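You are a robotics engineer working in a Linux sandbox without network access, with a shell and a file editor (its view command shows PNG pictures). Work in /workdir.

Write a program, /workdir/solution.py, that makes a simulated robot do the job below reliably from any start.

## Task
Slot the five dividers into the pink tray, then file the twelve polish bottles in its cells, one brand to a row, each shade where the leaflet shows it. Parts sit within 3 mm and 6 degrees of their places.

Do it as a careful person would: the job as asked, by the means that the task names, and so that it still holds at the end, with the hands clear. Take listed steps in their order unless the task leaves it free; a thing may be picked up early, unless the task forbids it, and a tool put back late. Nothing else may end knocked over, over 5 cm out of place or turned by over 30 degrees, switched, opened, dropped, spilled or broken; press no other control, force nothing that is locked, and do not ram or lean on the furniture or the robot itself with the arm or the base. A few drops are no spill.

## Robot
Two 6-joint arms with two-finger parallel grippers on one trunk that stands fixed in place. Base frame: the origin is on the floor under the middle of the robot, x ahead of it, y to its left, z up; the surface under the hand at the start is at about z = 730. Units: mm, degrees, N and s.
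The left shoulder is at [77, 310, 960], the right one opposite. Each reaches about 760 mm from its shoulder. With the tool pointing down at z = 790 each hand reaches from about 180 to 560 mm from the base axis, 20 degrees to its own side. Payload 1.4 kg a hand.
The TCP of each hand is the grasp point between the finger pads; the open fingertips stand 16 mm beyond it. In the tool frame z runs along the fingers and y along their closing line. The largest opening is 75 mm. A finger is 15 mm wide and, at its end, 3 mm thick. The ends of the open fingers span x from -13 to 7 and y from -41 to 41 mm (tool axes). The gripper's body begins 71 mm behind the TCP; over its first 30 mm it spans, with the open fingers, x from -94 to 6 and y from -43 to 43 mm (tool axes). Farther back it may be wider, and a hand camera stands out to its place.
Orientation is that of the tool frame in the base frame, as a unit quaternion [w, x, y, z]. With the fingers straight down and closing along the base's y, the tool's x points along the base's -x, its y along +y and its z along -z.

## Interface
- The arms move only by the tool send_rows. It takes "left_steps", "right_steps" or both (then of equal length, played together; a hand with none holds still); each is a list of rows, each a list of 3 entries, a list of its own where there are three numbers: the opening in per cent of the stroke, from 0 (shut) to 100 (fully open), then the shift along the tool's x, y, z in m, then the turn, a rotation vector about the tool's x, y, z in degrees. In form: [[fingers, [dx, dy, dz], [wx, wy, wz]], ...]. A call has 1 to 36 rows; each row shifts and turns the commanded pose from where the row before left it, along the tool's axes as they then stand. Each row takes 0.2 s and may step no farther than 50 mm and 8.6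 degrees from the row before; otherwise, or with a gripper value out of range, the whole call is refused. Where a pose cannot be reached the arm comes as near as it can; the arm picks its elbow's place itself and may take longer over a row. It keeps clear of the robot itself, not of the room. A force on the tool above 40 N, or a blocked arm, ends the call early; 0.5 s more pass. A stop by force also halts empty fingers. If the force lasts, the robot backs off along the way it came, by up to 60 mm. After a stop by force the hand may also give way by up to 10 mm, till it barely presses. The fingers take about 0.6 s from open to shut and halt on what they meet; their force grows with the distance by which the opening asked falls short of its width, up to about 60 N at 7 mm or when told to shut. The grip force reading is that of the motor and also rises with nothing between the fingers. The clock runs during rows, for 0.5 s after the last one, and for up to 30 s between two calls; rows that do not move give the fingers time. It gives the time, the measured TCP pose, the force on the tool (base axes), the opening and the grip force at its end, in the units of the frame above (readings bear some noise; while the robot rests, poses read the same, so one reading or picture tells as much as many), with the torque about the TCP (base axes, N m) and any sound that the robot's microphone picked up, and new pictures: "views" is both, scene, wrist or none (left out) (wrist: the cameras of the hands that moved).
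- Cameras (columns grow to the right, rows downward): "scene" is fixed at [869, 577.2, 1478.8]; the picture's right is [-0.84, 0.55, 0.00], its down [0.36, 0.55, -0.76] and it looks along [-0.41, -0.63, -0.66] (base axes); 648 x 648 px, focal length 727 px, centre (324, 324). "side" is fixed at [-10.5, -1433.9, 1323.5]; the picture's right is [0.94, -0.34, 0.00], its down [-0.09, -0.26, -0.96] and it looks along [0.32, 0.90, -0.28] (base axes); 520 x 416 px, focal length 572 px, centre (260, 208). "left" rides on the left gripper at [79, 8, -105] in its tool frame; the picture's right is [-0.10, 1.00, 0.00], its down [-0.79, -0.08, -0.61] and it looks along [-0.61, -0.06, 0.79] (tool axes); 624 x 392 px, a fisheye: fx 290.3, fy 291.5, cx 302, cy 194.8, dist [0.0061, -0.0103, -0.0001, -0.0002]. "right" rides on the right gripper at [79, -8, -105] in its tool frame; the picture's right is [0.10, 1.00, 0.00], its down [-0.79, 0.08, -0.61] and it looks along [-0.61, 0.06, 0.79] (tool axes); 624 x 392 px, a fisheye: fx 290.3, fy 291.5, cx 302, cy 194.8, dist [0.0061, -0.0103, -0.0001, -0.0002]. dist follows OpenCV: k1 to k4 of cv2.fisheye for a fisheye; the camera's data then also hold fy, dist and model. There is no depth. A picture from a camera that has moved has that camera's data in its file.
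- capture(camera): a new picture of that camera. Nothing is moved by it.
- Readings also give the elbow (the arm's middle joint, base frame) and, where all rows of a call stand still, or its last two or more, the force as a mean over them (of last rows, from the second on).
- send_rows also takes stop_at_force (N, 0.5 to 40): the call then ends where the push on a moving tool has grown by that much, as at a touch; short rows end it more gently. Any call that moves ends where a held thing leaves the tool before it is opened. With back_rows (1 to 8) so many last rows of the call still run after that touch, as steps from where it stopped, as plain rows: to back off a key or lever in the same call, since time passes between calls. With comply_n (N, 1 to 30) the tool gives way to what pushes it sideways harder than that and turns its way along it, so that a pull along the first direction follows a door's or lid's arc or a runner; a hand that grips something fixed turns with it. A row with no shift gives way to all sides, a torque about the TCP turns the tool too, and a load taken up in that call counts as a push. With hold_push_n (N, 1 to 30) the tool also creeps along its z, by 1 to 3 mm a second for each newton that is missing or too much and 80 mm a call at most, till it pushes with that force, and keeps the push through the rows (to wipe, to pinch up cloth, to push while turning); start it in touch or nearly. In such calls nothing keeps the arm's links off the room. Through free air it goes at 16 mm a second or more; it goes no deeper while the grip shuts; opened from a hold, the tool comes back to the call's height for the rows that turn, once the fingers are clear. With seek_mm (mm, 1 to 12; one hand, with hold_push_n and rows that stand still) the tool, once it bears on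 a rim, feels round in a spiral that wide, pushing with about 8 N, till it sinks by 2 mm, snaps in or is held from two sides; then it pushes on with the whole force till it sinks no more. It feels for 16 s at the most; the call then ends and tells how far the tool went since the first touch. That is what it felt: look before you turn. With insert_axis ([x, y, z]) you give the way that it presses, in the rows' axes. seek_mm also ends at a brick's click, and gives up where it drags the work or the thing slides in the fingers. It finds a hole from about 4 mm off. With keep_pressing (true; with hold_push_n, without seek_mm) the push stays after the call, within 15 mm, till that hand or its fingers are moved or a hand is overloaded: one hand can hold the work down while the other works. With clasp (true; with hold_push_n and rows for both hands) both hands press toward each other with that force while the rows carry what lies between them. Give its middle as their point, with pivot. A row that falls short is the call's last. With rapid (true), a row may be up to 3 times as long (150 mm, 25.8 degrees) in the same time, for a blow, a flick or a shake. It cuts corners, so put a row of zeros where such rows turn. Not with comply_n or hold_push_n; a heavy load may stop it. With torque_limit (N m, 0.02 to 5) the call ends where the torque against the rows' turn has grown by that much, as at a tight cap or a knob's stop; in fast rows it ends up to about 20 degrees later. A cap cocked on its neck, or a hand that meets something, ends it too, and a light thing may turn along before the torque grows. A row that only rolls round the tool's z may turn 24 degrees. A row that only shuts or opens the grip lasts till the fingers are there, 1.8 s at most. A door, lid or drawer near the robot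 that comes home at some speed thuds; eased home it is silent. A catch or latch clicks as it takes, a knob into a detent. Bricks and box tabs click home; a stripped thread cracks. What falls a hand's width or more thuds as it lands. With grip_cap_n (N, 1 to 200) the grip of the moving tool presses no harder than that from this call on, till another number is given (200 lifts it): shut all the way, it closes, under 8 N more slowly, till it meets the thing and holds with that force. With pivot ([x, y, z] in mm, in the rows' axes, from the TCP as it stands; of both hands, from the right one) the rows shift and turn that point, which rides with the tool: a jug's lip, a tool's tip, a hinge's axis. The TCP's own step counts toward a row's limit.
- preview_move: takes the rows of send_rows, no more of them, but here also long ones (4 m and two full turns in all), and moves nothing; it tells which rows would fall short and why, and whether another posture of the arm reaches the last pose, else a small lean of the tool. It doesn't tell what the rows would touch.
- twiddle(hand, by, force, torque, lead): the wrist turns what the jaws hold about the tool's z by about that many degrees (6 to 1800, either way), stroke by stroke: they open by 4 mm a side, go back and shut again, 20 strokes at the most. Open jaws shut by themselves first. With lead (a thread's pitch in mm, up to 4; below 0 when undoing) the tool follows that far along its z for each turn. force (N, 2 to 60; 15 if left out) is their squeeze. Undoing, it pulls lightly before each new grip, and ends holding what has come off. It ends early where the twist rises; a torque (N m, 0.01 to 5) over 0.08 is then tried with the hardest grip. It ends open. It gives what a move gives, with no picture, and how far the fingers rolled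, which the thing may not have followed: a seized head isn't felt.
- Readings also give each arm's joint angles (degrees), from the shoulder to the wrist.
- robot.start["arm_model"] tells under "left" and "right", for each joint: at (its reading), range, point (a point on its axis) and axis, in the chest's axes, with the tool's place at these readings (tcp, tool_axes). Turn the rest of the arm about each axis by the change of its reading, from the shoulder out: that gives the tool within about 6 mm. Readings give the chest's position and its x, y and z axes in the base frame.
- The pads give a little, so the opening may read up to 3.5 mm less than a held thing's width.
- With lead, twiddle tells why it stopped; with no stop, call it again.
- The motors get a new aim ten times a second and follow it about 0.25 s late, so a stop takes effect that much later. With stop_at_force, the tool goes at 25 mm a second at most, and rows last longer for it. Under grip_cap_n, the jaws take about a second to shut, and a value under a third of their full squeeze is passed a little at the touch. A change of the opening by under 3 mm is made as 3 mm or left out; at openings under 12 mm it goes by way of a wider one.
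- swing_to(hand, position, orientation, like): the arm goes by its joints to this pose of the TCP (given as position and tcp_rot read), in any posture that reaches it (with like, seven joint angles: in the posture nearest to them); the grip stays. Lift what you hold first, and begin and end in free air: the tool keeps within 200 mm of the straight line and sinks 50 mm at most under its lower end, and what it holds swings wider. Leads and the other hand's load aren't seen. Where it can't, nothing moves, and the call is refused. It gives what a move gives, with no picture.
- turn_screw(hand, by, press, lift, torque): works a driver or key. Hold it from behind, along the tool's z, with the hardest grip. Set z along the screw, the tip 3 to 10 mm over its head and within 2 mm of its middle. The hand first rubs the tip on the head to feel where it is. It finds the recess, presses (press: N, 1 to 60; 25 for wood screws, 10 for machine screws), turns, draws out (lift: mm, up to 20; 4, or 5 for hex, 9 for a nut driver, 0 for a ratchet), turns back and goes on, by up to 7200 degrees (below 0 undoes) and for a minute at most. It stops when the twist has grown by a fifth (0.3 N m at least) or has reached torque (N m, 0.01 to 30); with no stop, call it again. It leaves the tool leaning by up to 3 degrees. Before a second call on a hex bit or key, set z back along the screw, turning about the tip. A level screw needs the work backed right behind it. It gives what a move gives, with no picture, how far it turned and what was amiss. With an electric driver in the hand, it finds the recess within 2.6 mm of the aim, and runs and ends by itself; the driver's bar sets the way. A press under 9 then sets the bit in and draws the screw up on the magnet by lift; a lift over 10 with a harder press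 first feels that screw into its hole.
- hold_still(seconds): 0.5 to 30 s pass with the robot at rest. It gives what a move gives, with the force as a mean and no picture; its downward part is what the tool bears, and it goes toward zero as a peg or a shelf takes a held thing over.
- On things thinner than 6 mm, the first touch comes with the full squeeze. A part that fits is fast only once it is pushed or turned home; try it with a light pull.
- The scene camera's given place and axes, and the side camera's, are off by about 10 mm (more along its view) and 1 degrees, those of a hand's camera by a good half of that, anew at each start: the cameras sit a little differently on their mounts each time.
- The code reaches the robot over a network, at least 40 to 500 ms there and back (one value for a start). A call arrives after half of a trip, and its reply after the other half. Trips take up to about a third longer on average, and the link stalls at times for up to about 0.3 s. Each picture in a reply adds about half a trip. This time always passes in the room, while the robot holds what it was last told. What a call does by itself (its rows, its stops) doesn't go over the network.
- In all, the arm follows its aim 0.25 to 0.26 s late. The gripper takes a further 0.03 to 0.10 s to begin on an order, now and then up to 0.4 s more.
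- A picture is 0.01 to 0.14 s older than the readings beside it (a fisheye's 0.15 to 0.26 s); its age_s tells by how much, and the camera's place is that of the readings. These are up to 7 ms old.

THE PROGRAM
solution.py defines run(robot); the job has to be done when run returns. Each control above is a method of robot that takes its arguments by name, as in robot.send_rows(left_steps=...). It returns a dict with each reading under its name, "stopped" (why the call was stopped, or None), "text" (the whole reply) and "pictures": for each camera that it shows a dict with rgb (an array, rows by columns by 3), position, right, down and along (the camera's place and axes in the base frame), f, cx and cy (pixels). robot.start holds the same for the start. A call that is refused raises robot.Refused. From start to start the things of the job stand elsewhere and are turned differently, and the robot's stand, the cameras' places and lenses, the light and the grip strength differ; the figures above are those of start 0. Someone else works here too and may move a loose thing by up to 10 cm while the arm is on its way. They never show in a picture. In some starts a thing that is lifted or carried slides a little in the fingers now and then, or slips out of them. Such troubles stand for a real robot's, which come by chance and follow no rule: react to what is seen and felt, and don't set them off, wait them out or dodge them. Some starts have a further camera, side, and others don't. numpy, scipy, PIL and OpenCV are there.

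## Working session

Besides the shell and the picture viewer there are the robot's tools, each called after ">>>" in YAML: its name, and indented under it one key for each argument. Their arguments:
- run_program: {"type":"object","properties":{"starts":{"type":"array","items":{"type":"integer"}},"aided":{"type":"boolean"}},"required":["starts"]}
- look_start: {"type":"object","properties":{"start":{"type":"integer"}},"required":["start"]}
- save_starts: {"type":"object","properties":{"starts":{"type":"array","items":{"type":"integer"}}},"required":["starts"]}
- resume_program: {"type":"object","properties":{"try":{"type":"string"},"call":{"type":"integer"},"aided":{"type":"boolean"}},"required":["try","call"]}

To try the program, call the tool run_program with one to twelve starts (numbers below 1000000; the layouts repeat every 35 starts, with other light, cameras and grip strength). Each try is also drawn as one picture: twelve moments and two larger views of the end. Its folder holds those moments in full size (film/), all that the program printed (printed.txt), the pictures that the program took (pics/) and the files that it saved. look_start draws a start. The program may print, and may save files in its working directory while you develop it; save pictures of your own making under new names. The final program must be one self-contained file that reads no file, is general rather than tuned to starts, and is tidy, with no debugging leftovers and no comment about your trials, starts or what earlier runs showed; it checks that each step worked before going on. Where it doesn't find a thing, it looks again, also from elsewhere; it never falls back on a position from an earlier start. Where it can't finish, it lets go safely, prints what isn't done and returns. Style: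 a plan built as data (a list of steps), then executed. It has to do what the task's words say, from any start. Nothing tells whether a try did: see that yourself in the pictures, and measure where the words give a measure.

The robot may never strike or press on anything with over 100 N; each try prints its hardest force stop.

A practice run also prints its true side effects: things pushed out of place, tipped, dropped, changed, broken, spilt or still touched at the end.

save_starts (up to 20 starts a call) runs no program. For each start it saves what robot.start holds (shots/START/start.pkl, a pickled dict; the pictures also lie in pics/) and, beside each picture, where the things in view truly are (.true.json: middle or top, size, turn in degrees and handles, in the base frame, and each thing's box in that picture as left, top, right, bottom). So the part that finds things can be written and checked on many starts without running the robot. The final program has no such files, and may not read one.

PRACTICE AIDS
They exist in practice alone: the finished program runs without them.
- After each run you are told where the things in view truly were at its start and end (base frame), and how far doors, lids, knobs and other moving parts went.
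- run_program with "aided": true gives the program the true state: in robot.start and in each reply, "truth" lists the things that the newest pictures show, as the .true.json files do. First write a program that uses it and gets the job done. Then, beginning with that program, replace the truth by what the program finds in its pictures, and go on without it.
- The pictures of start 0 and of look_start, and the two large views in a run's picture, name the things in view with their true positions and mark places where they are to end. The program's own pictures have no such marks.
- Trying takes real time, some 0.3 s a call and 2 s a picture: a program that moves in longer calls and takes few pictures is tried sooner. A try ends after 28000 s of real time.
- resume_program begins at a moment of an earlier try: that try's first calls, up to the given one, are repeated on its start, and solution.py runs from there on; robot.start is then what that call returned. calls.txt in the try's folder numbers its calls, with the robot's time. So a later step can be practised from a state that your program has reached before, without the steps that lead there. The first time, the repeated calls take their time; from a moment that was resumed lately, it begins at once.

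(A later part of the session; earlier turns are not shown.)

```bash
cd /workdir && ls && wc -l src/*.py
```

```text
__pycache__
ba.py
ba0.pkl
bm.py
build.py
cache
dbg.py
ik.py
inst.py
ja.py
kin.py
ld.py
lib.py
mont.py
pics
plot.py
poses.pkl
rec.py
runs
shots
solution.py
src
start0
sv.py
t1.py
t10.py
t11.py
t12.py
t13.py
t14.py
t15.py
t16.py
t17.py
t18.py
t19.py
t2.py
t20.py
t21.py
t22.py
t23.py
t24.py
t25.py
t26.py
t3.py
t30.py
t31.py
t32.py
t33.py
t34.py
t35.py
t36.py
t37.py
t38.py
t39.py
t4.py
t40.py
t41.py
t42.py
t43.py
t44.py
t45.py
t46.py
t5.py
t6.py
t7.py
t8.py
t9.py
t_col.py
top.py
tr.py
v
x_collect.py
x_div.py
x_fric.py
x_probe.py
x_survey.py
xlib.py
  174 src/a_geometry.py
  138 src/b_view.py
  115 src/c_board.py
   83 src/d_hand.py
  146 src/e_arm.py
  120 src/f_table.py
   55 src/g_solids.py
   40 src/h_things.py
   69 src/i_divider.py
  128 src/j_bottle.py
   77 src/k_leaflet.py
  105 src/m_space.py
 1250 total
```

```bash
cd /workdir && cat src/a_geometry.py src/b_view.py src/c_board.py src/d_hand.py
```

```text
import itertools
from dataclasses import dataclass, field

import cv2
import numpy as np
from scipy.linalg import block_diag
from scipy.spatial.transform import Rotation

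# ---------------------------------------------------------------- geometry

X, Y, Z = np.eye(3)


def unit(v):
    v = np.asarray(v, float)
    return v / np.maximum(np.linalg.norm(v, axis=-1, keepdims=True), 1e-12)


def wrap(angle, period=360.0):
    return (angle + period / 2) % period - period / 2


def heading(angle):
    """Level unit vector(s) at an angle in degrees from the x axis."""
    a = np.radians(angle)
    return np.stack([np.cos(a), np.sin(a), np.zeros_like(a)], -1)


def bearing(v):
    return np.degrees(np.arctan2(v[..., 1], v[..., 0]))


def turn(axis, angle):
    """4x4 rotation(s) by degrees about coordinate axis 0, 1 or 2."""
    a = np.radians(np.asarray(angle, float))
    i, j = (axis + 1) % 3, (axis + 2) % 3
    T = np.zeros(a.shape + (4, 4))
    T[..., axis, axis] = T[..., 3, 3] = 1
    T[..., i, i] = T[..., j, j] = np.cos(a)
    T[..., j, i] = np.sin(a)
    T[..., i, j] = -np.sin(a)
    return T


def shift(v):
    v = np.asarray(v, float)
    T = np.broadcast_to(np.eye(4), v.shape[:-1] + (4, 4)).copy()
    T[..., :3, 3] = v
    return T


def inverse(T):
    out = np.zeros_like(T)
    out[..., :3, :3] = np.swapaxes(T[..., :3, :3], -1, -2)
    out[..., :3, 3] = -np.einsum('...ji,...j->...i', T[..., :3, :3], T[..., :3, 3])
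    out[..., 3, 3] = 1
    return out


def apply(T, points):
    """Points (m, 3) carried by one pose or by a stack of poses."""
    if T.ndim == 2:
        return points @ T[:3, :3].T + T[:3, 3]
    return points @ np.swapaxes(T[..., :3, :3], -1, -2) + T[..., None, :3, 3]


def cross_matrix(v):
    return np.cross(np.eye(3), np.asarray(v, float)[..., None, :])


def nudged(T, step):
    """T shifted (mm) and turned about its own origin (degrees), in the outer frame's axes."""
    step = np.asarray(step, float)
    angle = np.radians(np.linalg.norm(step[..., 3:], axis=-1))[..., None, None]
    K = cross_matrix(unit(step[..., 3:]))
    out = shift(T[..., :3, 3] + step[..., :3])
    out[..., :3, :3] = (np.eye(3) + np.sin(angle) * K + (1 - np.cos(angle)) * K @ K) @ T[..., :3, :3]
    return out


def lever(offset):
    """Matrix that tells a step of a rigid body as the step of its point at this offset."""
    L = np.broadcast_to(np.eye(6), offset.shape[:-1] + (6, 6)).copy()
    L[..., :3, 3:] = -np.radians(cross_matrix(offset))
    return L


def difference(A, B):
    """The step for which nudged(B, step) is A."""
    R = A[:3, :3] @ B[:3, :3].T
    v = np.array([R[2, 1] - R[1, 2], R[0, 2] - R[2, 0], R[1, 0] - R[0, 1]]) / 2
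    angle = np.arctan2(np.linalg.norm(v), (np.trace(R) - 1) / 2)
    w = unit(v) * angle if angle < 3 else cv2.Rodrigues(R)[0].ravel()
    return np.r_[A[:3, 3] - B[:3, 3], np.degrees(w)]


def frame(origin, x, y, z):
    T = shift(origin)
    u, _, vt = np.linalg.svd(np.stack([x, y, z], 1))
    T[:3, :3] = u @ vt
    return T


def flat_pose(x, y, z, yaw):
    return shift([x, y, z]) @ turn(2, yaw)


def grid(*axes):
    return np.stack(np.meshgrid(*axes, indexing='ij'), -1).reshape(-1, len(axes)).astype(float)


# -------------------------------------------------------------- kinematics

SIDES = {'left': -1, 'right': 1}
JOINT_LOW = np.array([-148.0, -88, 2, -88, 2, -118])
JOINT_HIGH = np.array([173.0, 118, 175, 88, 178, 118])
UPPER_ARM, FOREARM, WRIST_LINK = 264.0, np.array([245.0, 0, 60]), 74.0
WRIST_TO_TOOL = shift([-44.0, 0, -166.3]) @ turn(1, 180)
STRAIGHT_ELBOW = np.degrees(np.arctan2(FOREARM[2], FOREARM[0]))


def shoulder(side):
    return np.array([60.0, -300.0 * side, 960.0])


def links(side, q):
    """Frames after each of the six joints and of the tool, for joint angles q (..., 6)."""
    q = np.moveaxis(np.asarray(q, float), -1, 0)
    moves = [shift(shoulder(side)) @ turn(2, side * q[0]),
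             shift(20 * X) @ turn(1, q[1]),
             shift(UPPER_ARM * Z) @ turn(1, q[2] - 90),
             shift(FOREARM) @ turn(1, q[3] - 90),
             shift(-WRIST_LINK * Z) @ turn(0, -side * (q[4] - 90)),
             turn(2, -side * q[5]),
             WRIST_TO_TOOL]
    return list(itertools.accumulate(moves, np.matmul))


def forward(side, q):
    return links(side, q)[-1]


def jacobian(side, q):
    """The tool's step for one degree of each joint, (..., 6, 6)."""
    *frames, tool = links(side, q)
    axes = [sign * T[..., :3, axis] for T, axis, sign in zip(frames, (2, 1, 1, 1, 0, 2), (side, 1, 1, 1, -side, -side))]
    return np.stack([np.concatenate([np.radians(np.cross(axis, tool[..., :3, 3] - T[..., :3, 3])), axis], -1)
                     for T, axis in zip(frames, axes)], -1)


def backward(side, T):
    """Elbow-up joint angles for tool pose(s) T; the elbow is straight where the arm is too short."""
    W = T @ inverse(WRIST_TO_TOOL)
    reach = W[..., :3, 3] - shoulder(side)
    swing = bearing(reach)
    R = turn(2, -swing) @ W
    pitch = np.degrees(np.arctan2(R[..., 0, 2], R[..., 2, 2]))
    lean = -np.degrees(np.arcsin(np.clip(R[..., 1, 2], -1, 1)))
    roll = bearing((turn(0, -lean) @ turn(1, -pitch) @ R)[..., :3, 0])
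    r = np.hypot(reach[..., 0], reach[..., 1]) - 20 + WRIST_LINK * np.sin(np.radians(pitch))
    z = reach[..., 2] + WRIST_LINK * np.cos(np.radians(pitch))
    fore = np.linalg.norm(FOREARM)
    cosine = (r * r + z * z - UPPER_ARM ** 2 - fore ** 2) / (2 * UPPER_ARM * fore)
    bend = np.arccos(np.clip(cosine, -1, 1))
    lift = np.degrees(np.arctan2(r, z) - np.arctan2(fore * np.sin(bend), UPPER_ARM + fore * np.cos(bend)))
    elbow = np.degrees(bend) + STRAIGHT_ELBOW
    return np.stack([side * swing, lift, elbow, pitch + 180 - lift - elbow, 90 - side * lean, -side * roll], -1)


def hand_pose(point, azimuth, tilt=0.0, roll=0.0):
    """Tool pose with the camera behind the fingers as seen along the azimuth.

    The fingers lean forward by tilt; roll then turns the tool about them."""
    return shift(point) @ turn(2, azimuth) @ turn(1, -np.asarray(tilt, float)) @ turn(2, roll) @ turn(1, 180)
# ------------------------------------------------------------------ views

CAMERA_AXES = ('right', 'down', 'along')


class View:
    """One picture with its lens and its camera's pose."""

    def __init__(self, picture):
        self.rgb = np.ascontiguousarray(picture['rgb'])
        self.pose = frame(picture['position'], *(picture[k] for k in CAMERA_AXES))
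        self.focal = np.array([picture['f'], picture.get('fy', picture['f'])])
        self.centre = np.array([picture['cx'], picture['cy']])
        self.dist = picture['dist'] if picture.get('model') == 'fisheye' else None
        self.gain = np.ones(3, np.float32)
        self.clear = np.zeros(self.rgb.shape[:2], np.uint8)
        self.clear[2:-2, 2:-2] = 1
        if self.dist is not None:
            rows, columns = np.ogrid[:self.rgb.shape[0], :self.rgb.shape[1]]
            self.clear[np.hypot(columns - self.centre[0], rows - self.centre[1]) > 1.05 * self.focal[0]] = 0

    @property
    def eye(self):
        return self.pose[:3, 3]

    def project(self, points, pose=None):
        pose = self.pose if pose is None else pose
        d = (points - pose[:3, 3]) @ pose[:3, :3]
        if self.dist is None:
            scale = 1 / np.maximum(d[..., 2], 1e-3)
        else:
            r = np.maximum(np.hypot(d[..., 0], d[..., 1]), 1e-9)
            angle = np.minimum(np.arctan2(r, d[..., 2]), 1.6)
            a2, k = angle * angle, self.dist
            scale = angle * (1 + a2 * (k[0] + a2 * (k[1] + a2 * (k[2] + a2 * k[3])))) / r
        return self.centre + self.focal * d[..., :2] * scale[..., None]

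    def lookup(self, image, pixels, mode=cv2.INTER_LINEAR):
        """Values of an image of this view's size at pixels (..., 2); zero outside it."""
        flat = pixels.reshape(-1, 2).astype(np.float32)
        count = len(flat)
        padded = np.zeros((max(1, -(-count // 1024)) * 1024, 2), np.float32)
        padded[:count] = flat
        values = cv2.remap(image, padded.reshape(-1, 1024, 2), None, mode)
        return values.reshape((-1,) + image.shape[2:])[:count].reshape(pixels.shape[:-1] + image.shape[2:])

    def colours(self, pixels):
        return self.lookup(self.rgb, pixels).astype(np.float32) * self.gain

    def shows(self, pixels):
        return self.lookup(self.clear, pixels, cv2.INTER_NEAREST) > 0

    def scale_at(self, point):
        """Pixels per millimetre at a point."""
        return self.focal[0] / np.linalg.norm(point - self.eye)


@dataclass
class Outline:
    """Points on a model's edges, the edges' directions, and the side on which the model lies."""
    points: np.ndarray
    along: np.ndarray
    inward: np.ndarray
    kinds: np.ndarray

    @staticmethod
    def line(a, b, inward, kind, spacing=4.0, trim=2.0):
        a, b = np.asarray(a, float), np.asarray(b, float)
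        length = np.linalg.norm(b - a)
        at = np.linspace(trim, length - trim, max(2, int(length / spacing)))[:, None]
        along = np.tile((b - a) / length, (len(at), 1))
        return Outline(a + at * along, along, np.tile(np.asarray(inward, float), (len(at), 1)), np.full(len(at), kind))

    @staticmethod
    def join(parts):
        return Outline(*(np.concatenate([getattr(p, k) for p in parts]) for k in ('points', 'along', 'inward', 'kinds')))

    def placed(self, T):
        return Outline(apply(T, self.points), self.along @ T[:3, :3].T, self.inward @ T[:3, :3].T, self.kinds)

    def only(self, keep):
        return Outline(self.points[keep], self.along[keep], self.inward[keep], self.kinds[keep])


class Profiles:
    """Colours on short lines across an outline, at half-pixel steps from outside to inside."""
    PAD = 8

    def __init__(self, view, outline, reach):
        self.pixels = view.project(outline.points)
        tangent = unit(view.project(outline.points + 0.1 * outline.along) - self.pixels)
        self.normals = np.stack([-tangent[:, 1], tangent[:, 0]], 1)
        inward = view.project(outline.points + 0.1 * outline.inward) - self.pixels
        self.normals *= np.where((inward * self.normals).sum(1) < 0, -1, 1)[:, None]
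        steps = int(np.ceil(2 * reach)) + self.PAD
        offsets = np.arange(-steps, steps + 1) / 2
        self.lines = self.pixels[:, None] + offsets[None, :, None] * self.normals[:, None]
        self.colours = view.colours(self.lines)
        self.offsets = offsets[self.PAD:-self.PAD]
        shown = view.shows(self.lines)
        self.shown = self.at(shown, -4) & self.at(shown, 4)

    def at(self, values, half_pixels):
        """Values along the lines, taken that much farther inside than each candidate offset."""
        return values[:, self.PAD + half_pixels:values.shape[1] - self.PAD + half_pixels]

    def rise(self, values, half_pixels=2):
        return self.at(values, half_pixels) - self.at(values, -half_pixels)

    def best(self, score, least):
        """Which lines hold an edge, and the pixel at which each has it."""
        score = score * self.shown
        peak = score.argmax(1)
        top = score.max(1, keepdims=True)
        near = np.abs(np.arange(score.shape[1]) - peak[:, None]) <= 5
        weight = np.maximum(score - 0.6 * top, 0) * near
        offset = (weight * self.offsets).sum(1) / np.maximum(weight.sum(1), 1e-9)
        found = (top[:, 0] > least) & (peak > 0) & (peak < score.shape[1] - 1)
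        return found, self.pixels + offset[:, None] * self.normals


def solve(residuals, x, prior, softness, noise=1.0, rounds=4):
    """Robust Gauss-Newton fit of x, which a prior (an information matrix) draws toward zero.

    Returns x, its information matrix and the residuals that are left."""
    x = np.array(x, float)
    for _ in range(rounds):
        r = residuals(x)
        J = np.stack([(residuals(x + step) - r) / 0.01 for step in 0.01 * np.eye(len(x))], 1)
        weight = 1 / (1 + (r / softness) ** 2) / noise ** 2
        information = J.T @ (J * weight[:, None]) + prior
        x -= np.linalg.solve(information, J.T @ (weight * r) + prior @ x)
    return x, information, residuals(x)


def loose(*deviations):
    """Information matrix of independent values with these standard deviations."""
    return np.diag(1 / np.square(np.hstack(deviations).astype(float)))
# ---------------------------------------------------------- board and tray

MAT_TOP, BOARD_TOP = 730.0, 736.0
BOARD_HALF = np.array([160.0, 290.0])
TRAY_HALF, TRAY_HEIGHT, TRAY_WALL, TRAY_FLOOR = np.array([62.9, 83.4]), 29.0, 2.5, 3.0
CORNERS = np.array([[-1, -1], [1, -1], [1, 1], [-1, 1]])
FACES = np.array([[0, -1, 0], [1, 0, 0], [0, 1, 0], [-1, 0, 0]])


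@dataclass
class Match:
    """How many of a model's edge points were found in a picture, of how many that are in view."""
    found: int
    expected: int

    @property
    def share(self):
        return self.found / (self.expected + 10)


def tints(colours):
    """Logarithms of red and of blue over green."""
    log = np.log(colours.astype(np.float32) + 6)
    return log[..., 0] - log[..., 1], log[..., 2] - log[..., 1]


def is_pink(colours):
    red, blue = tints(colours)
    return (red > 0.5) & (blue > 0.12) & (red > blue)


def is_wood(colours):
    red, blue = tints(colours)
    return (red > -0.02) & (red < 0.42) & (blue < -0.08) & (blue > -0.75) & (colours[..., 0] > 70)


def is_mat(colours):
    red, blue = tints(colours)
    return (red < -0.12) & (red > -0.6) & (np.abs(blue) < 0.2) & (colours[..., 1] > 45)


def corner(half, k, z):
    return np.r_[CORNERS[k % 4] * half, z]


def facing(half, eye):
    return [FACES[k] @ (eye - corner(half, k, 0)) > 0 for k in range(4)]


def board_outline(board, eye):
    faces = facing(BOARD_HALF, apply(inverse(board), eye))
    heights = [(MAT_TOP - BOARD_TOP) / 2 if seen else 0 for seen in faces]
    return Outline.join([Outline.line(corner(BOARD_HALF, k, z), corner(BOARD_HALF, k + 1, z), -FACES[k], 'board', 6)
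                         for k, z in enumerate(heights)]).placed(board)


def tray_outline(tray, eye):
    """The tray's edges that can be seen from the eye, in the tray's frame."""
    faces = facing(TRAY_HALF, apply(inverse(tray), eye))
    inner = TRAY_HALF - TRAY_WALL
    lines = []
    for k, out in enumerate(FACES):
        if faces[k]:
            edges = [(TRAY_HALF, 0, Z, 'tray'), (TRAY_HALF, TRAY_HEIGHT, -out, 'rim')]
        else:
            edges = [(TRAY_HALF, TRAY_HEIGHT, -out, 'tray'), (inner, TRAY_HEIGHT, out, 'rim')]
        lines += [Outline.line(corner(half, k, z), corner(half, k + 1, z), inward, kind, 3, 4)
                  for half, z, inward, kind in edges]
        if faces[k] != faces[k - 1]:
            inward = -FACES[k - 1] if faces[k] else -out
            lines.append(Outline.line(corner(TRAY_HALF, k, 0), corner(TRAY_HALF, k, TRAY_HEIGHT), inward, 'tray', 3, 3))
    return Outline.join(lines)


def match_board_edges(view, outline, reach):
    """For board and tray edges: which are found in the picture, at which pixels, and their normals."""
    lines = Profiles(view, outline, reach)
    c = lines.colours
    pink, wood, mat = is_pink(c), is_wood(c), is_mat(c)
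    scores = {'board': lines.rise(c[..., 0] - 0.76 * c[..., 1]) * lines.at(wood, 5) * lines.at(mat, -5),
              'tray': lines.rise(0.4 * c[..., 0] - c[..., 1]) * lines.at(pink, 5) * lines.at(wood | mat, -5),
              'rim': lines.rise(c[..., 0]) * lines.at(pink, 0) * lines.at(pink, -4) * (reach < 4)}
    score = sum(s * (outline.kinds == kind)[:, None] for kind, s in scores.items())
    found, pixels = lines.best(score, 10)
    return found, pixels[found], lines.normals[found]


def slid(pose, step):
    """A pose moved over the table by x, y and yaw."""
    return nudged(pose, np.r_[step[:2], 0, 0, 0, step[2]])


def fit_view(view, board, tray, prior, reaches):
    """Fit the camera's pose and the tray's place to the edges of board and tray.

    Returns their nine changes, the information on these, and for board and tray how many
    edge points match and how many are in view."""
    guess, x = view.pose, np.zeros(9)
    for reach in reaches:
        view.pose, placed = nudged(guess, x[:6]), slid(tray, x[6:])
        fixed, moving = board_outline(board, view.eye), tray_outline(placed, view.eye)
        outline = Outline.join([fixed, moving.placed(placed)])
        found, pixels, normals = match_board_edges(view, outline, reach)
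        fixed, moving = fixed.points[found[:len(fixed.points)]], moving.points[found[len(fixed.points):]]

        def residuals(x):
            points = np.vstack([fixed, apply(slid(tray, x[6:]), moving)])
            return ((view.project(points, nudged(guess, x[:6])) - pixels) * normals).sum(1)

        x, information, left = solve(residuals, x, prior, max(0.4, reach / 6), noise=max(0.7, reach / 4), rounds=3)
    shown = view.shows(view.project(outline.points))
    view.pose = guess
    matching = outline.kinds[found][np.abs(left) < 1]
    return x, information - prior, {kind: Match((matching == kind).sum(), (outline.kinds[shown] == kind).sum())
                                    for kind in ('board', 'tray')}
# -------------------------------------------------------------------- hand

STROKE = 75.0
FINGER_OUTER = np.array([[6, 2.75, 16], [6.4, 7.3, -11.4], [7.6, 13.3, -29], [7.8, 19.7, -45]])
FINGER_INNER = np.array([[-5.5, 0, 16], [-25.1, 0.4, -7], [-45.8, 1.9, -30]])


def on_finger(points, finger, width):
    """Points given from a finger's pad outward, in the tool frame."""
    return np.asarray(points, float) * [1, finger, 1] + finger * width / 2 * Y


def finger_outline(width):
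    lines = []
    for finger in (-1, 1):
        for edge, inward in ((FINGER_OUTER, -finger * Y), (FINGER_INNER, finger * Y)):
            points = on_finger(edge, finger, width)
            lines += [Outline.line(a, b, inward, 'finger', 2, 1.5) for a, b in zip(points, points[1:])]
        lines.append(Outline.line(*on_finger([[6, 0, 16], FINGER_OUTER[0]], finger, width), -Z, 'finger', 1, 1.3))
    return Outline.join(lines)


def fit_mount(views, nominal):
    """The camera's pose in the tool frame, from the edges of the open fingers in its pictures."""
    outline, x = finger_outline(STROKE), np.zeros(6)
    for reach in (24, 16, 10, 6, 3, 2):
        matches = []
        for view in views:
            view.pose = nominal @ nudged(np.eye(4), x)
            lines = Profiles(view, outline, reach)
            light = lines.colours.max(-1)
            found, pixels = lines.best(-lines.rise(light) * (lines.at(light, 6) < 80) * (lines.at(light, -6) > 90), 25)
            matches.append((view, outline.points[found], pixels[found], lines.normals[found]))

        def residuals(x):
            mount = nominal @ nudged(np.eye(4), x)
            return np.concatenate([((view.project(points, mount) - pixels) * normals).sum(1)
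                                   for view, points, pixels, normals in matches])

        x = solve(residuals, x, loose(4, 4, 8, 0.4, 0.4, 0.4), max(0.4, reach / 6))[0]
    return nominal @ nudged(np.eye(4), x)


def hide_hand(view, tool, width):
    """Mark the part of a wrist picture that the fingers and the gripper's body cover."""
    pieces = [grid([-94, 10], np.linspace(-46, 46, 5), [-52, -100])]
    for finger in (-1, 1):
        tip = [[6, 0, 16], [-6, 0, 16], [6, 3, 16], [6.5, 7.5, -11], [6.5, 0, -11], [-29, 0, -11]]
        root = tip[3:] + [[8, 20, -45], [8, 25, -56], [8, 25, -72], [-30, 25, -72], [8, 0, -72], [-90, 0, -55]]
        pieces += [on_finger(tip, finger, width), on_finger(root, finger, width)]
    covered = np.zeros_like(view.clear)
    for piece in pieces:
        cv2.fillConvexPoly(covered, cv2.convexHull(view.project(apply(tool, piece)).round().astype(np.int32)), 1)
    view.clear[cv2.dilate(covered, np.ones((3, 3), np.uint8)) > 0] = 0


def finger_balls():
    """Balls (x, y, z, radius) that fill a finger, from its pad outward."""
    balls = []
    for z in (14, 8, 1, -7, -16, -26, -37, -48):
        radius = max(2.0, np.interp(-z, -FINGER_OUTER[:, 2], FINGER_OUTER[:, 1]) / 2)
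        front, back = 6.5 - radius, np.interp(-z, [-16, 30, 55], [-6, -50, -94]) + 1.4 * radius
        balls += [[x, radius, z, radius] for x in np.linspace(front, back, int((front - back) / max(8, 2 * radius)) + 2)]
    return np.array(balls + [[x, 12, -62, 13] for x in (-5, -25)])


FINGER_BALLS = finger_balls()
BODY_BALLS = np.array([[x, y, -70, 16] for x in np.linspace(-80, -6, 5) for y in (-29, -10, 10, 29)]
                      + [[-44, 0, z, 31] for z in (-100, -130)]
                      + [[x, 0, -118, 11] for x in (0, 20, 40, 60)], float)
LINK_BALLS = {2: np.array([[x, 0, 60, 38] for x in np.linspace(45, 245, 5)]),
              4: np.array([[x, 0, 0, 35] for x in (0, 32, 64)], float)}


def carried(T, balls):
    """Balls (m, 4) moved by a stack of poses."""
    centres = apply(T, balls[:, :3])
    return np.concatenate([centres, np.broadcast_to(balls[:, 3:], centres.shape[:-1] + (1,))], -1)


def hand_balls(side, width):
    fingers = [np.c_[on_finger(FINGER_BALLS[:, :3], finger, width), FINGER_BALLS[:, 3]] for finger in (-1, 1)]
    return np.vstack(fingers + [BODY_BALLS, [[85, -9 * side, -113, 20]]])
```

```bash
cd /workdir && cat src/e_arm.py src/f_table.py src/g_solids.py src/h_things.py
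```

```text
# --------------------------------------------------------------------- arm

LAG_RISING, LAG_FALLING = np.array([[0.27, 0.77, 0.48, 0.5, 0.53, 0.42], [0.27, 1.3, 1.2, 0.69, 0.53, 0.42]])
GEAR_PLAY = np.array([0.14, 0.04, 0.0, 0.04, 0.09, 0.04])


class Mishap(Exception):
    """A step did not go as it should; the things that it concerned have to be looked at again."""


class Errors:
    """Gaussian-process model of how far the hand truly is from where its motors say."""
    SPREAD = np.r_[25, 25, 8, 0.5, 0.5, [2.0] * 6, [1.0] * 3]
    LOCAL = ((35.0, 1.0, 0.12), (8.0, 0.7, 0.07))
    MEMORY = 70

    def __init__(self, side):
        self.side = side
        self.records = []
        self.joints, self.weights, self.precision = np.zeros((0, 6)), np.zeros(0), np.zeros((0, 0))

    def features(self, q):
        tool = forward(self.side, q)
        stand = lever(tool[..., :3, 3] - shoulder(self.side))[..., :5]
        hand = np.concatenate([tool[..., :3, :3], 0 * tool[..., :3, :3]], -2)
        return np.concatenate([stand, jacobian(self.side, q), hand], -1) * self.SPREAD

    def covariance(self, a, b):
        Fa, Fb = (self.features(q).reshape(-1, len(self.SPREAD)) for q in (a, b))
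        apart = np.square(a[:, None] - b).sum(-1)
        return Fa @ Fb.T + sum(np.kron(np.exp(-apart / (2 * span ** 2)), np.diag(np.repeat([mm, degrees], 3) ** 2))
                               for span, mm, degrees in self.LOCAL)

    def learn(self, q, offset, doubt):
        self.records.append((q, offset, doubt))
        if len(self.records) > self.MEMORY:
            del self.records[self.MEMORY // 4]
        joints, offsets, doubts = zip(*self.records)
        self.joints = np.array(joints)
        self.precision = np.linalg.inv(self.covariance(self.joints, self.joints) + block_diag(*doubts))
        self.weights = self.precision @ np.concatenate(offsets)

    def offset(self, q):
        rows, weights = q.reshape(-1, 6), self.weights.reshape(-1, 6)
        out = self.features(rows) @ np.einsum('nij,ni->j', self.features(self.joints), weights)
        apart = np.square(rows[:, None] - self.joints).sum(-1)
        for span, mm, degrees in self.LOCAL:
            out += np.exp(-apart / (2 * span ** 2)) @ weights * np.repeat([mm, degrees], 3) ** 2
        return out.reshape(q.shape)

    def doubt(self, q):
        shared = self.covariance(q[None], self.joints)
        return self.covariance(q[None], q[None]) - shared @ self.precision @ shared.T


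class Arm:
    """One arm: its readings, what it was last told, and where its hand truly is."""

    def __init__(self, robot, name):
        self.robot, self.name, self.side = robot, name, SIDES[name]
        self.errors = Errors(self.side)
        self.link = np.zeros(6)
        self.read(robot.start)
        self.told = forward(self.side, self.q)
        self.opening = STROKE
        self.mount = inverse(forward(self.side, self.q)) @ View(robot.start['pictures'][name]).pose

    def read(self, reply):
        q = np.array(reply[f'{self.name}_joint angles'], float)[[0, 1, 3, 4, 5, 6]]
        miss = np.array(reply[f'{self.name}_position']) - forward(self.side, q)[:3, 3]
        J = jacobian(self.side, q)[:3]
        self.q = q + J.T @ np.linalg.solve(J @ J.T + 8 * np.eye(3), miss)
        self.link = np.clip(self.link, self.q - GEAR_PLAY, self.q + GEAR_PLAY)
        self.width = reply[f'{self.name}_width']

    def pose_at(self, q):
        return nudged(forward(self.side, q), self.errors.offset(q))

    @property
    def pose(self):
        return self.pose_at(self.link)

    def joints_for(self, T):
        q = backward(self.side, T)
        for _ in range(3):
            q = backward(self.side, nudged(T, -self.errors.offset(q)))
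        return q

    def jump(self, q):
        """Let the robot go to these joint angles by itself, which also sets anew what its rows count from."""
        pose = forward(self.side, q)
        reply = self.robot.swing_to(hand=self.name, position=pose[:3, 3].tolist(), like=np.insert(q, 2, 0).tolist(),
                                    orientation=np.roll(Rotation.from_matrix(pose[:3, :3]).as_quat(), 1).tolist())
        self.read(reply)
        self.told = pose

    def send(self, commands, opening=None, **options):
        """Play joint commands, one to a row; raises Mishap where the arm was stopped or fell short."""
        self.opening = self.opening if opening is None else float(np.clip(opening, 0, STROKE))
        rows = []
        for pose in forward(self.side, np.array(commands)):
            whole = difference(pose, self.told)
            for parts in range(int(max(np.linalg.norm(whole[:3]) / 49, np.linalg.norm(whole[3:]) / 8.5)) + 1, 0, -1):
                along, about = (difference(pose, self.told) / parts).reshape(2, 3) @ self.told[:3, :3]
                along, about = along.round(1), about.round(2)
                rows.append([100 * self.opening / STROKE, (along / 1000).tolist(), about.tolist()])
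                self.told = self.told @ nudged(np.eye(4), np.r_[along, about])
        for first in range(0, len(rows), 36):
            reply = self.robot.send_rows(**{f'{self.name}_steps': rows[first:first + 36]}, **options)
            self.read(reply)
            if reply['stopped'] or 'out of reach' in reply['text']:
                self.told = forward(self.side, self.q)
                raise Mishap(f'the {self.name} arm stopped short: {reply["stopped"] or "out of reach"}')

    def follow(self, path, opening=None, **options):
        """Pass along a path of joint angles, leading each moving joint by what its friction holds back."""
        path = np.array(path)
        still = np.abs(path - self.link).max(0) < 0.1
        link, lead, commands = self.link, np.zeros(6), []
        for q in path:
            moving = np.abs(q - link) > 0.02
            lead = np.where(moving, np.where(q > link, LAG_RISING + GEAR_PLAY, -LAG_FALLING - GEAR_PLAY), lead)
            link = np.where(moving, q, link)
            commands.append(np.where(still, self.q, q + lead))
        self.send(commands + commands[-1:], opening, **options)

    def line(self, goal, pace=5.0):
        """Joint path that takes the hand straight to a pose, by so many millimetres a row."""
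        start = self.pose
        step = difference(goal, start)
        rows = int(max(np.linalg.norm(step[:3]), 3 * np.linalg.norm(step[3:])) / pace) + 1
        return self.joints_for(nudged(start, np.arange(1, rows + 1)[:, None] / rows * step))

    def swing(self, stations):
        """Joint path that goes by the joints through these angles, slowing at each."""
        path = [self.link]
        for q in stations:
            step = difference(forward(self.side, q), forward(self.side, path[-1]))
            rows = max(np.linalg.norm(step[:3]) / 45, np.linalg.norm(step[3:]) / 8, np.abs(q - path[-1]).max() / 12)
            path += list(path[-1] + eased(int(1.5 * rows) + 3)[:, None] * (q - path[-1]))
        return path


def eased(rows):
    t = np.arange(1, rows + 1) / rows
    return t * t * (3 - 2 * t)
# ------------------------------------------------------ looking at the table

TABLE_MIDDLE = shift([450, 0, BOARD_TOP])
WOOD_COLOUR, MAT_COLOUR = np.array([200.0, 174, 132]), np.array([100.0, 132, 128])


def find_rectangle(view, votes, around, span, half):
    """Pose of the rectangle, near a pose and at its height, whose pixels have more votes than its surroundings."""
    cell, band = 4.0, 20.0
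    steps = np.arange(-span, span + 1, cell)
    points = grid(steps, steps, [0])
    sizes = [tuple(2 * np.round((half[::-1] + margin) / cell).astype(int) + 1) for margin in (0, band)]
    inner, outer = (np.prod(size) for size in sizes)
    votes = np.float32(votes * view.clear)
    best = (-np.inf, around)
    for yaw in np.arange(-30, 31, 3):
        plane = around @ turn(2, yaw)
        flat = view.lookup(votes, view.project(apply(plane, points))).reshape(len(steps), -1)
        within, widened = (cv2.boxFilter(flat, -1, size, normalize=False, borderType=cv2.BORDER_CONSTANT) for size in sizes)
        score = (within / inner - (widened - within) / (outer - inner)).ravel()
        if score.max() > best[0]:
            best = (score.max(), plane @ shift(points[score.argmax()]))
    return best[1]


def box_distance(points, pose, half):
    """Signed distance from a box, or in the plane from a rectangle where half has two entries."""
    over = np.abs((points - pose[:3, 3]) @ pose[:3, :len(half)]) - half
    return np.linalg.norm(np.maximum(over, 0), axis=-1) + np.minimum(over.max(-1), 0)


class Table:
    """Where the board and the tray are. Every picture is placed by their edges."""
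    TRAY_DOUBT = loose(3, 3, 1.5)

    def __init__(self, robot):
        self.robot = robot
        self.board = self.tray = None

    def capture(self, camera):
        return View(self.robot.capture(camera=camera)['pictures'][camera])

    def locate(self, view):
        """Search a picture for the board and the tray; tells whether the board was found."""
        red = tints(view.rgb)[0]
        self.board = find_rectangle(view, np.clip(red - np.median(red), -0.25, 0.15), TABLE_MIDDLE, 600, BOARD_HALF)
        self.tray = self.board
        self.balance(view)
        self.board = self.find_board(view)
        self.tray = self.find_tray(view)
        self.place(view, view.pose, np.diag([20.0, 20, 10, 2, 2, 2]) ** 2, self.tray)
        return view.match['board'].share > 0.6

    def find_board(self, view):
        colours = view.rgb * view.gain
        return find_rectangle(view, 1.0 * is_wood(colours) - is_mat(colours), self.board, 440, BOARD_HALF)

    def find_tray(self, view):
        rise = shift(TRAY_HEIGHT / 2 * Z)
        return find_rectangle(view, is_pink(view.rgb * view.gain), self.board @ rise, 320, TRAY_HALF + 3) @ inverse(rise)

    def balance(self, view):
        """Set a picture's gains so that board and mat have their usual colours."""
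        points = apply(self.board, grid(np.arange(-190, 191, 10), np.arange(-320, 321, 10), [0]))
        outside = box_distance(points, self.board, BOARD_HALF)
        pixels = view.project(points)
        usable = view.shows(pixels) & (box_distance(points, self.tray, TRAY_HALF) > 30)
        colours = view.lookup(view.rgb, pixels)
        red = tints(colours)[0]
        wood = usable & (outside < -10)
        if wood.sum() < 20:
            return
        mat = usable & (outside > 10) & (red < np.median(red[wood]) - 0.25)
        gains, weights = [], []
        for part, usual in ((wood, WOOD_COLOUR), (mat, MAT_COLOUR)):
            if part.sum() >= 20:
                middle = np.median(colours[part], 0)
                gains.append(np.log(usual / (middle + 1)))
                weights.append(min(part.sum(), 200) * np.where(middle < 240, 1, 0.1))
        view.gain = np.float32(np.exp(np.average(gains, 0, weights)))

    def place(self, view, guess, doubt, tray=None):
        """Set a view's pose, starting from a guess, and the tray's where the view shows it well."""
        tray, tray_doubt = (self.tray, self.TRAY_DOUBT) if tray is None else (tray, self.TRAY_DOUBT / 9)
        spread = np.sqrt(np.diag(doubt))
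        widest = np.clip(4 * spread[:3].max() + 15 * spread[3:].max(), 16, 40)
        view.pose = guess
        x, gained, view.match = fit_view(view, self.board, tray, block_diag(np.linalg.inv(doubt), tray_doubt),
                                         np.r_[np.geomspace(widest, 2, 7), 2])
        view.pose = nudged(guess, x[:6])
        shared = gained[:6, 6:]
        view.information = gained[:6, :6] - shared @ np.linalg.solve(gained[6:, 6:] + tray_doubt, shared.T)
        view.has_tray = view.match['tray'].found > 40 and view.match['tray'].share > 0.45
        if view.has_tray:
            self.tray = slid(tray, x[6:])

    def place_by_hand(self, view, arm, q):
        """Place a picture that an arm took at these joint angles, and teach the arm where its hand was."""
        tool = arm.pose_at(q)
        guess = view.pose = tool @ arm.mount
        hide_hand(view, tool, arm.width)
        self.balance(view)
        to_eye = lever(view.eye - tool[:3, 3])
        doubt = to_eye @ (4 * arm.errors.doubt(q) + np.diag([1, 1, 1, 0.2, 0.2, 0.2]) ** 2) @ to_eye.T
        if not arm.errors.records:
            guess = self.board @ inverse(self.find_board(view)) @ guess
            doubt = np.diag([20.0, 20, 15, 3, 3, 3]) ** 2
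        self.place(view, guess, doubt)
        self.balance(view)
        if not view.has_tray and view.match['board'].share > 0.4:
            self.place(view, guess, doubt, self.find_tray(view))
        view.tool = view.pose @ inverse(arm.mount)
        view.placed = view.match['board'].share > (0.2 if view.has_tray else 0.45)
        if view.placed:
            noise = np.linalg.inv(to_eye.T @ view.information @ to_eye + 1e-4 * np.eye(6))
            arm.errors.learn(q, difference(view.tool, forward(arm.side, q)), 2 * noise + np.diag([0.25] * 3 + [0.05] * 3) ** 2)
        return view

    def look(self, arm):
        return self.place_by_hand(self.capture(arm.name), arm, arm.link)
# ------------------------------------------------------------------ solids


@dataclass
class Solid:
    """A box whose upright edges are rounded; with the full radius it is a cylinder."""
    pose: np.ndarray
    half: np.ndarray
    radius: float = 0.0

    @staticmethod
    def upright(half, bottom, top, radius=0.0, at=(0, 0)):
        return Solid(shift([*at, (bottom + top) / 2]), np.array([*half, (top - bottom) / 2]), radius)

    def placed(self, T):
        return Solid(T @ self.pose, self.half, self.radius)

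    def distance(self, points):
        over = np.abs((points - self.pose[:3, 3]) @ self.pose[:3, :3]) - self.half
        a, b, high = over[..., 0] + self.radius, over[..., 1] + self.radius, over[..., 2]
        wide = np.hypot(np.maximum(a, 0), np.maximum(b, 0)) + np.minimum(np.maximum(a, b), 0) - self.radius
        return np.hypot(np.maximum(wide, 0), np.maximum(high, 0)) + np.minimum(np.maximum(wide, high), 0)

    def balls(self):
        """Balls along the box's long directions that nearly fill it."""
        radius = max(self.half.min(), 4.0)
        spans = np.maximum(self.half - 0.75 * radius, 0) * (self.half > 1.2 * radius)
        centres = grid(*(np.linspace(-s, s, int(np.ceil(s / radius)) + 1) for s in spans))
        return carried(self.pose, np.c_[centres, np.full(len(centres), radius)])


def clearance(balls, solids, enough=60.0):
    """For each set of balls (n, m, 4), its least distance from the solids."""
    least = np.full(balls.shape[0], enough)
    low, high = (balls[..., :3] - balls[..., 3:]).min((0, 1)), (balls[..., :3] + balls[..., 3:]).max((0, 1))
    for solid in solids:
        centre, span = solid.pose[:3, 3], np.abs(solid.pose[:3, :3]) @ solid.half + enough
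        if np.all((centre + span > low) & (centre - span < high)):
            least = np.minimum(least, (solid.distance(balls[..., :3]) - balls[..., 3]).min(1))
    return least


def tray_solids(tray):
    walls = [Solid.upright(np.where(out[:2], TRAY_WALL / 2, TRAY_HALF), 0, TRAY_HEIGHT, 0, out[:2] * (TRAY_HALF - TRAY_WALL / 2))
             for out in FACES]
    return [wall.placed(tray) for wall in walls]


def block(low, high):
    low, high = np.array([low, high], float)
    return Solid(shift((low + high) / 2), (high - low) / 2)


STAND = [block([-100, -490, 790], [168, 490, 858]), Solid.upright((45, 45), 850, 1500, 45, (-35, 0)),
         *(Solid.upright((48, 48), 850, 1050, 48, shoulder(side)[:2]) for side in (-1, 1))]
# ------------------------------------------------------------------ things

STANDING = (6, 6, 0.05, 0.02, 0.02, 6)


@dataclass(eq=False)
class Thing:
    """A divider or a bottle. Its frame has its origin under its middle and z up through it."""
    name: str
    shape: object
    pose: np.ndarray = None
    place: np.ndarray = None

    @property
    def solids(self):
        return [solid.placed(self.pose) for solid in self.shape.solids]


def refine(shape, pose, views, deviations, reaches, about=None):
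    """Fit a shape's pose to its edges in the views, searching so many millimetres wide in turn.

    The deviations tell how far it may be off, along and about the axes of a frame (its own, if none is given).
    Returns the pose and how well it matches."""
    about = pose if about is None else about
    within, x = inverse(about) @ pose, np.zeros(6)

    def moved(x):
        return about @ nudged(np.eye(4), x) @ within

    for reach in reaches:
        guess = moved(x)
        matches = [(view, *shape.match_edges(view, guess, reach * view.scale_at(guess[:3, 3]))) for view in views]

        def residuals(x):
            trial = moved(x)
            return np.concatenate([((view.project(apply(trial, points)) - pixels) * normals).sum(1)
                                   for view, points, pixels, normals, _ in matches])

        x, _, left = solve(residuals, x, loose(deviations), max(0.5, reach / 3), noise=max(1.0, reach / 2), rounds=2)
    return moved(x), Match((np.abs(left) < 1.2).sum(), sum(match[-1] for match in matches))
```

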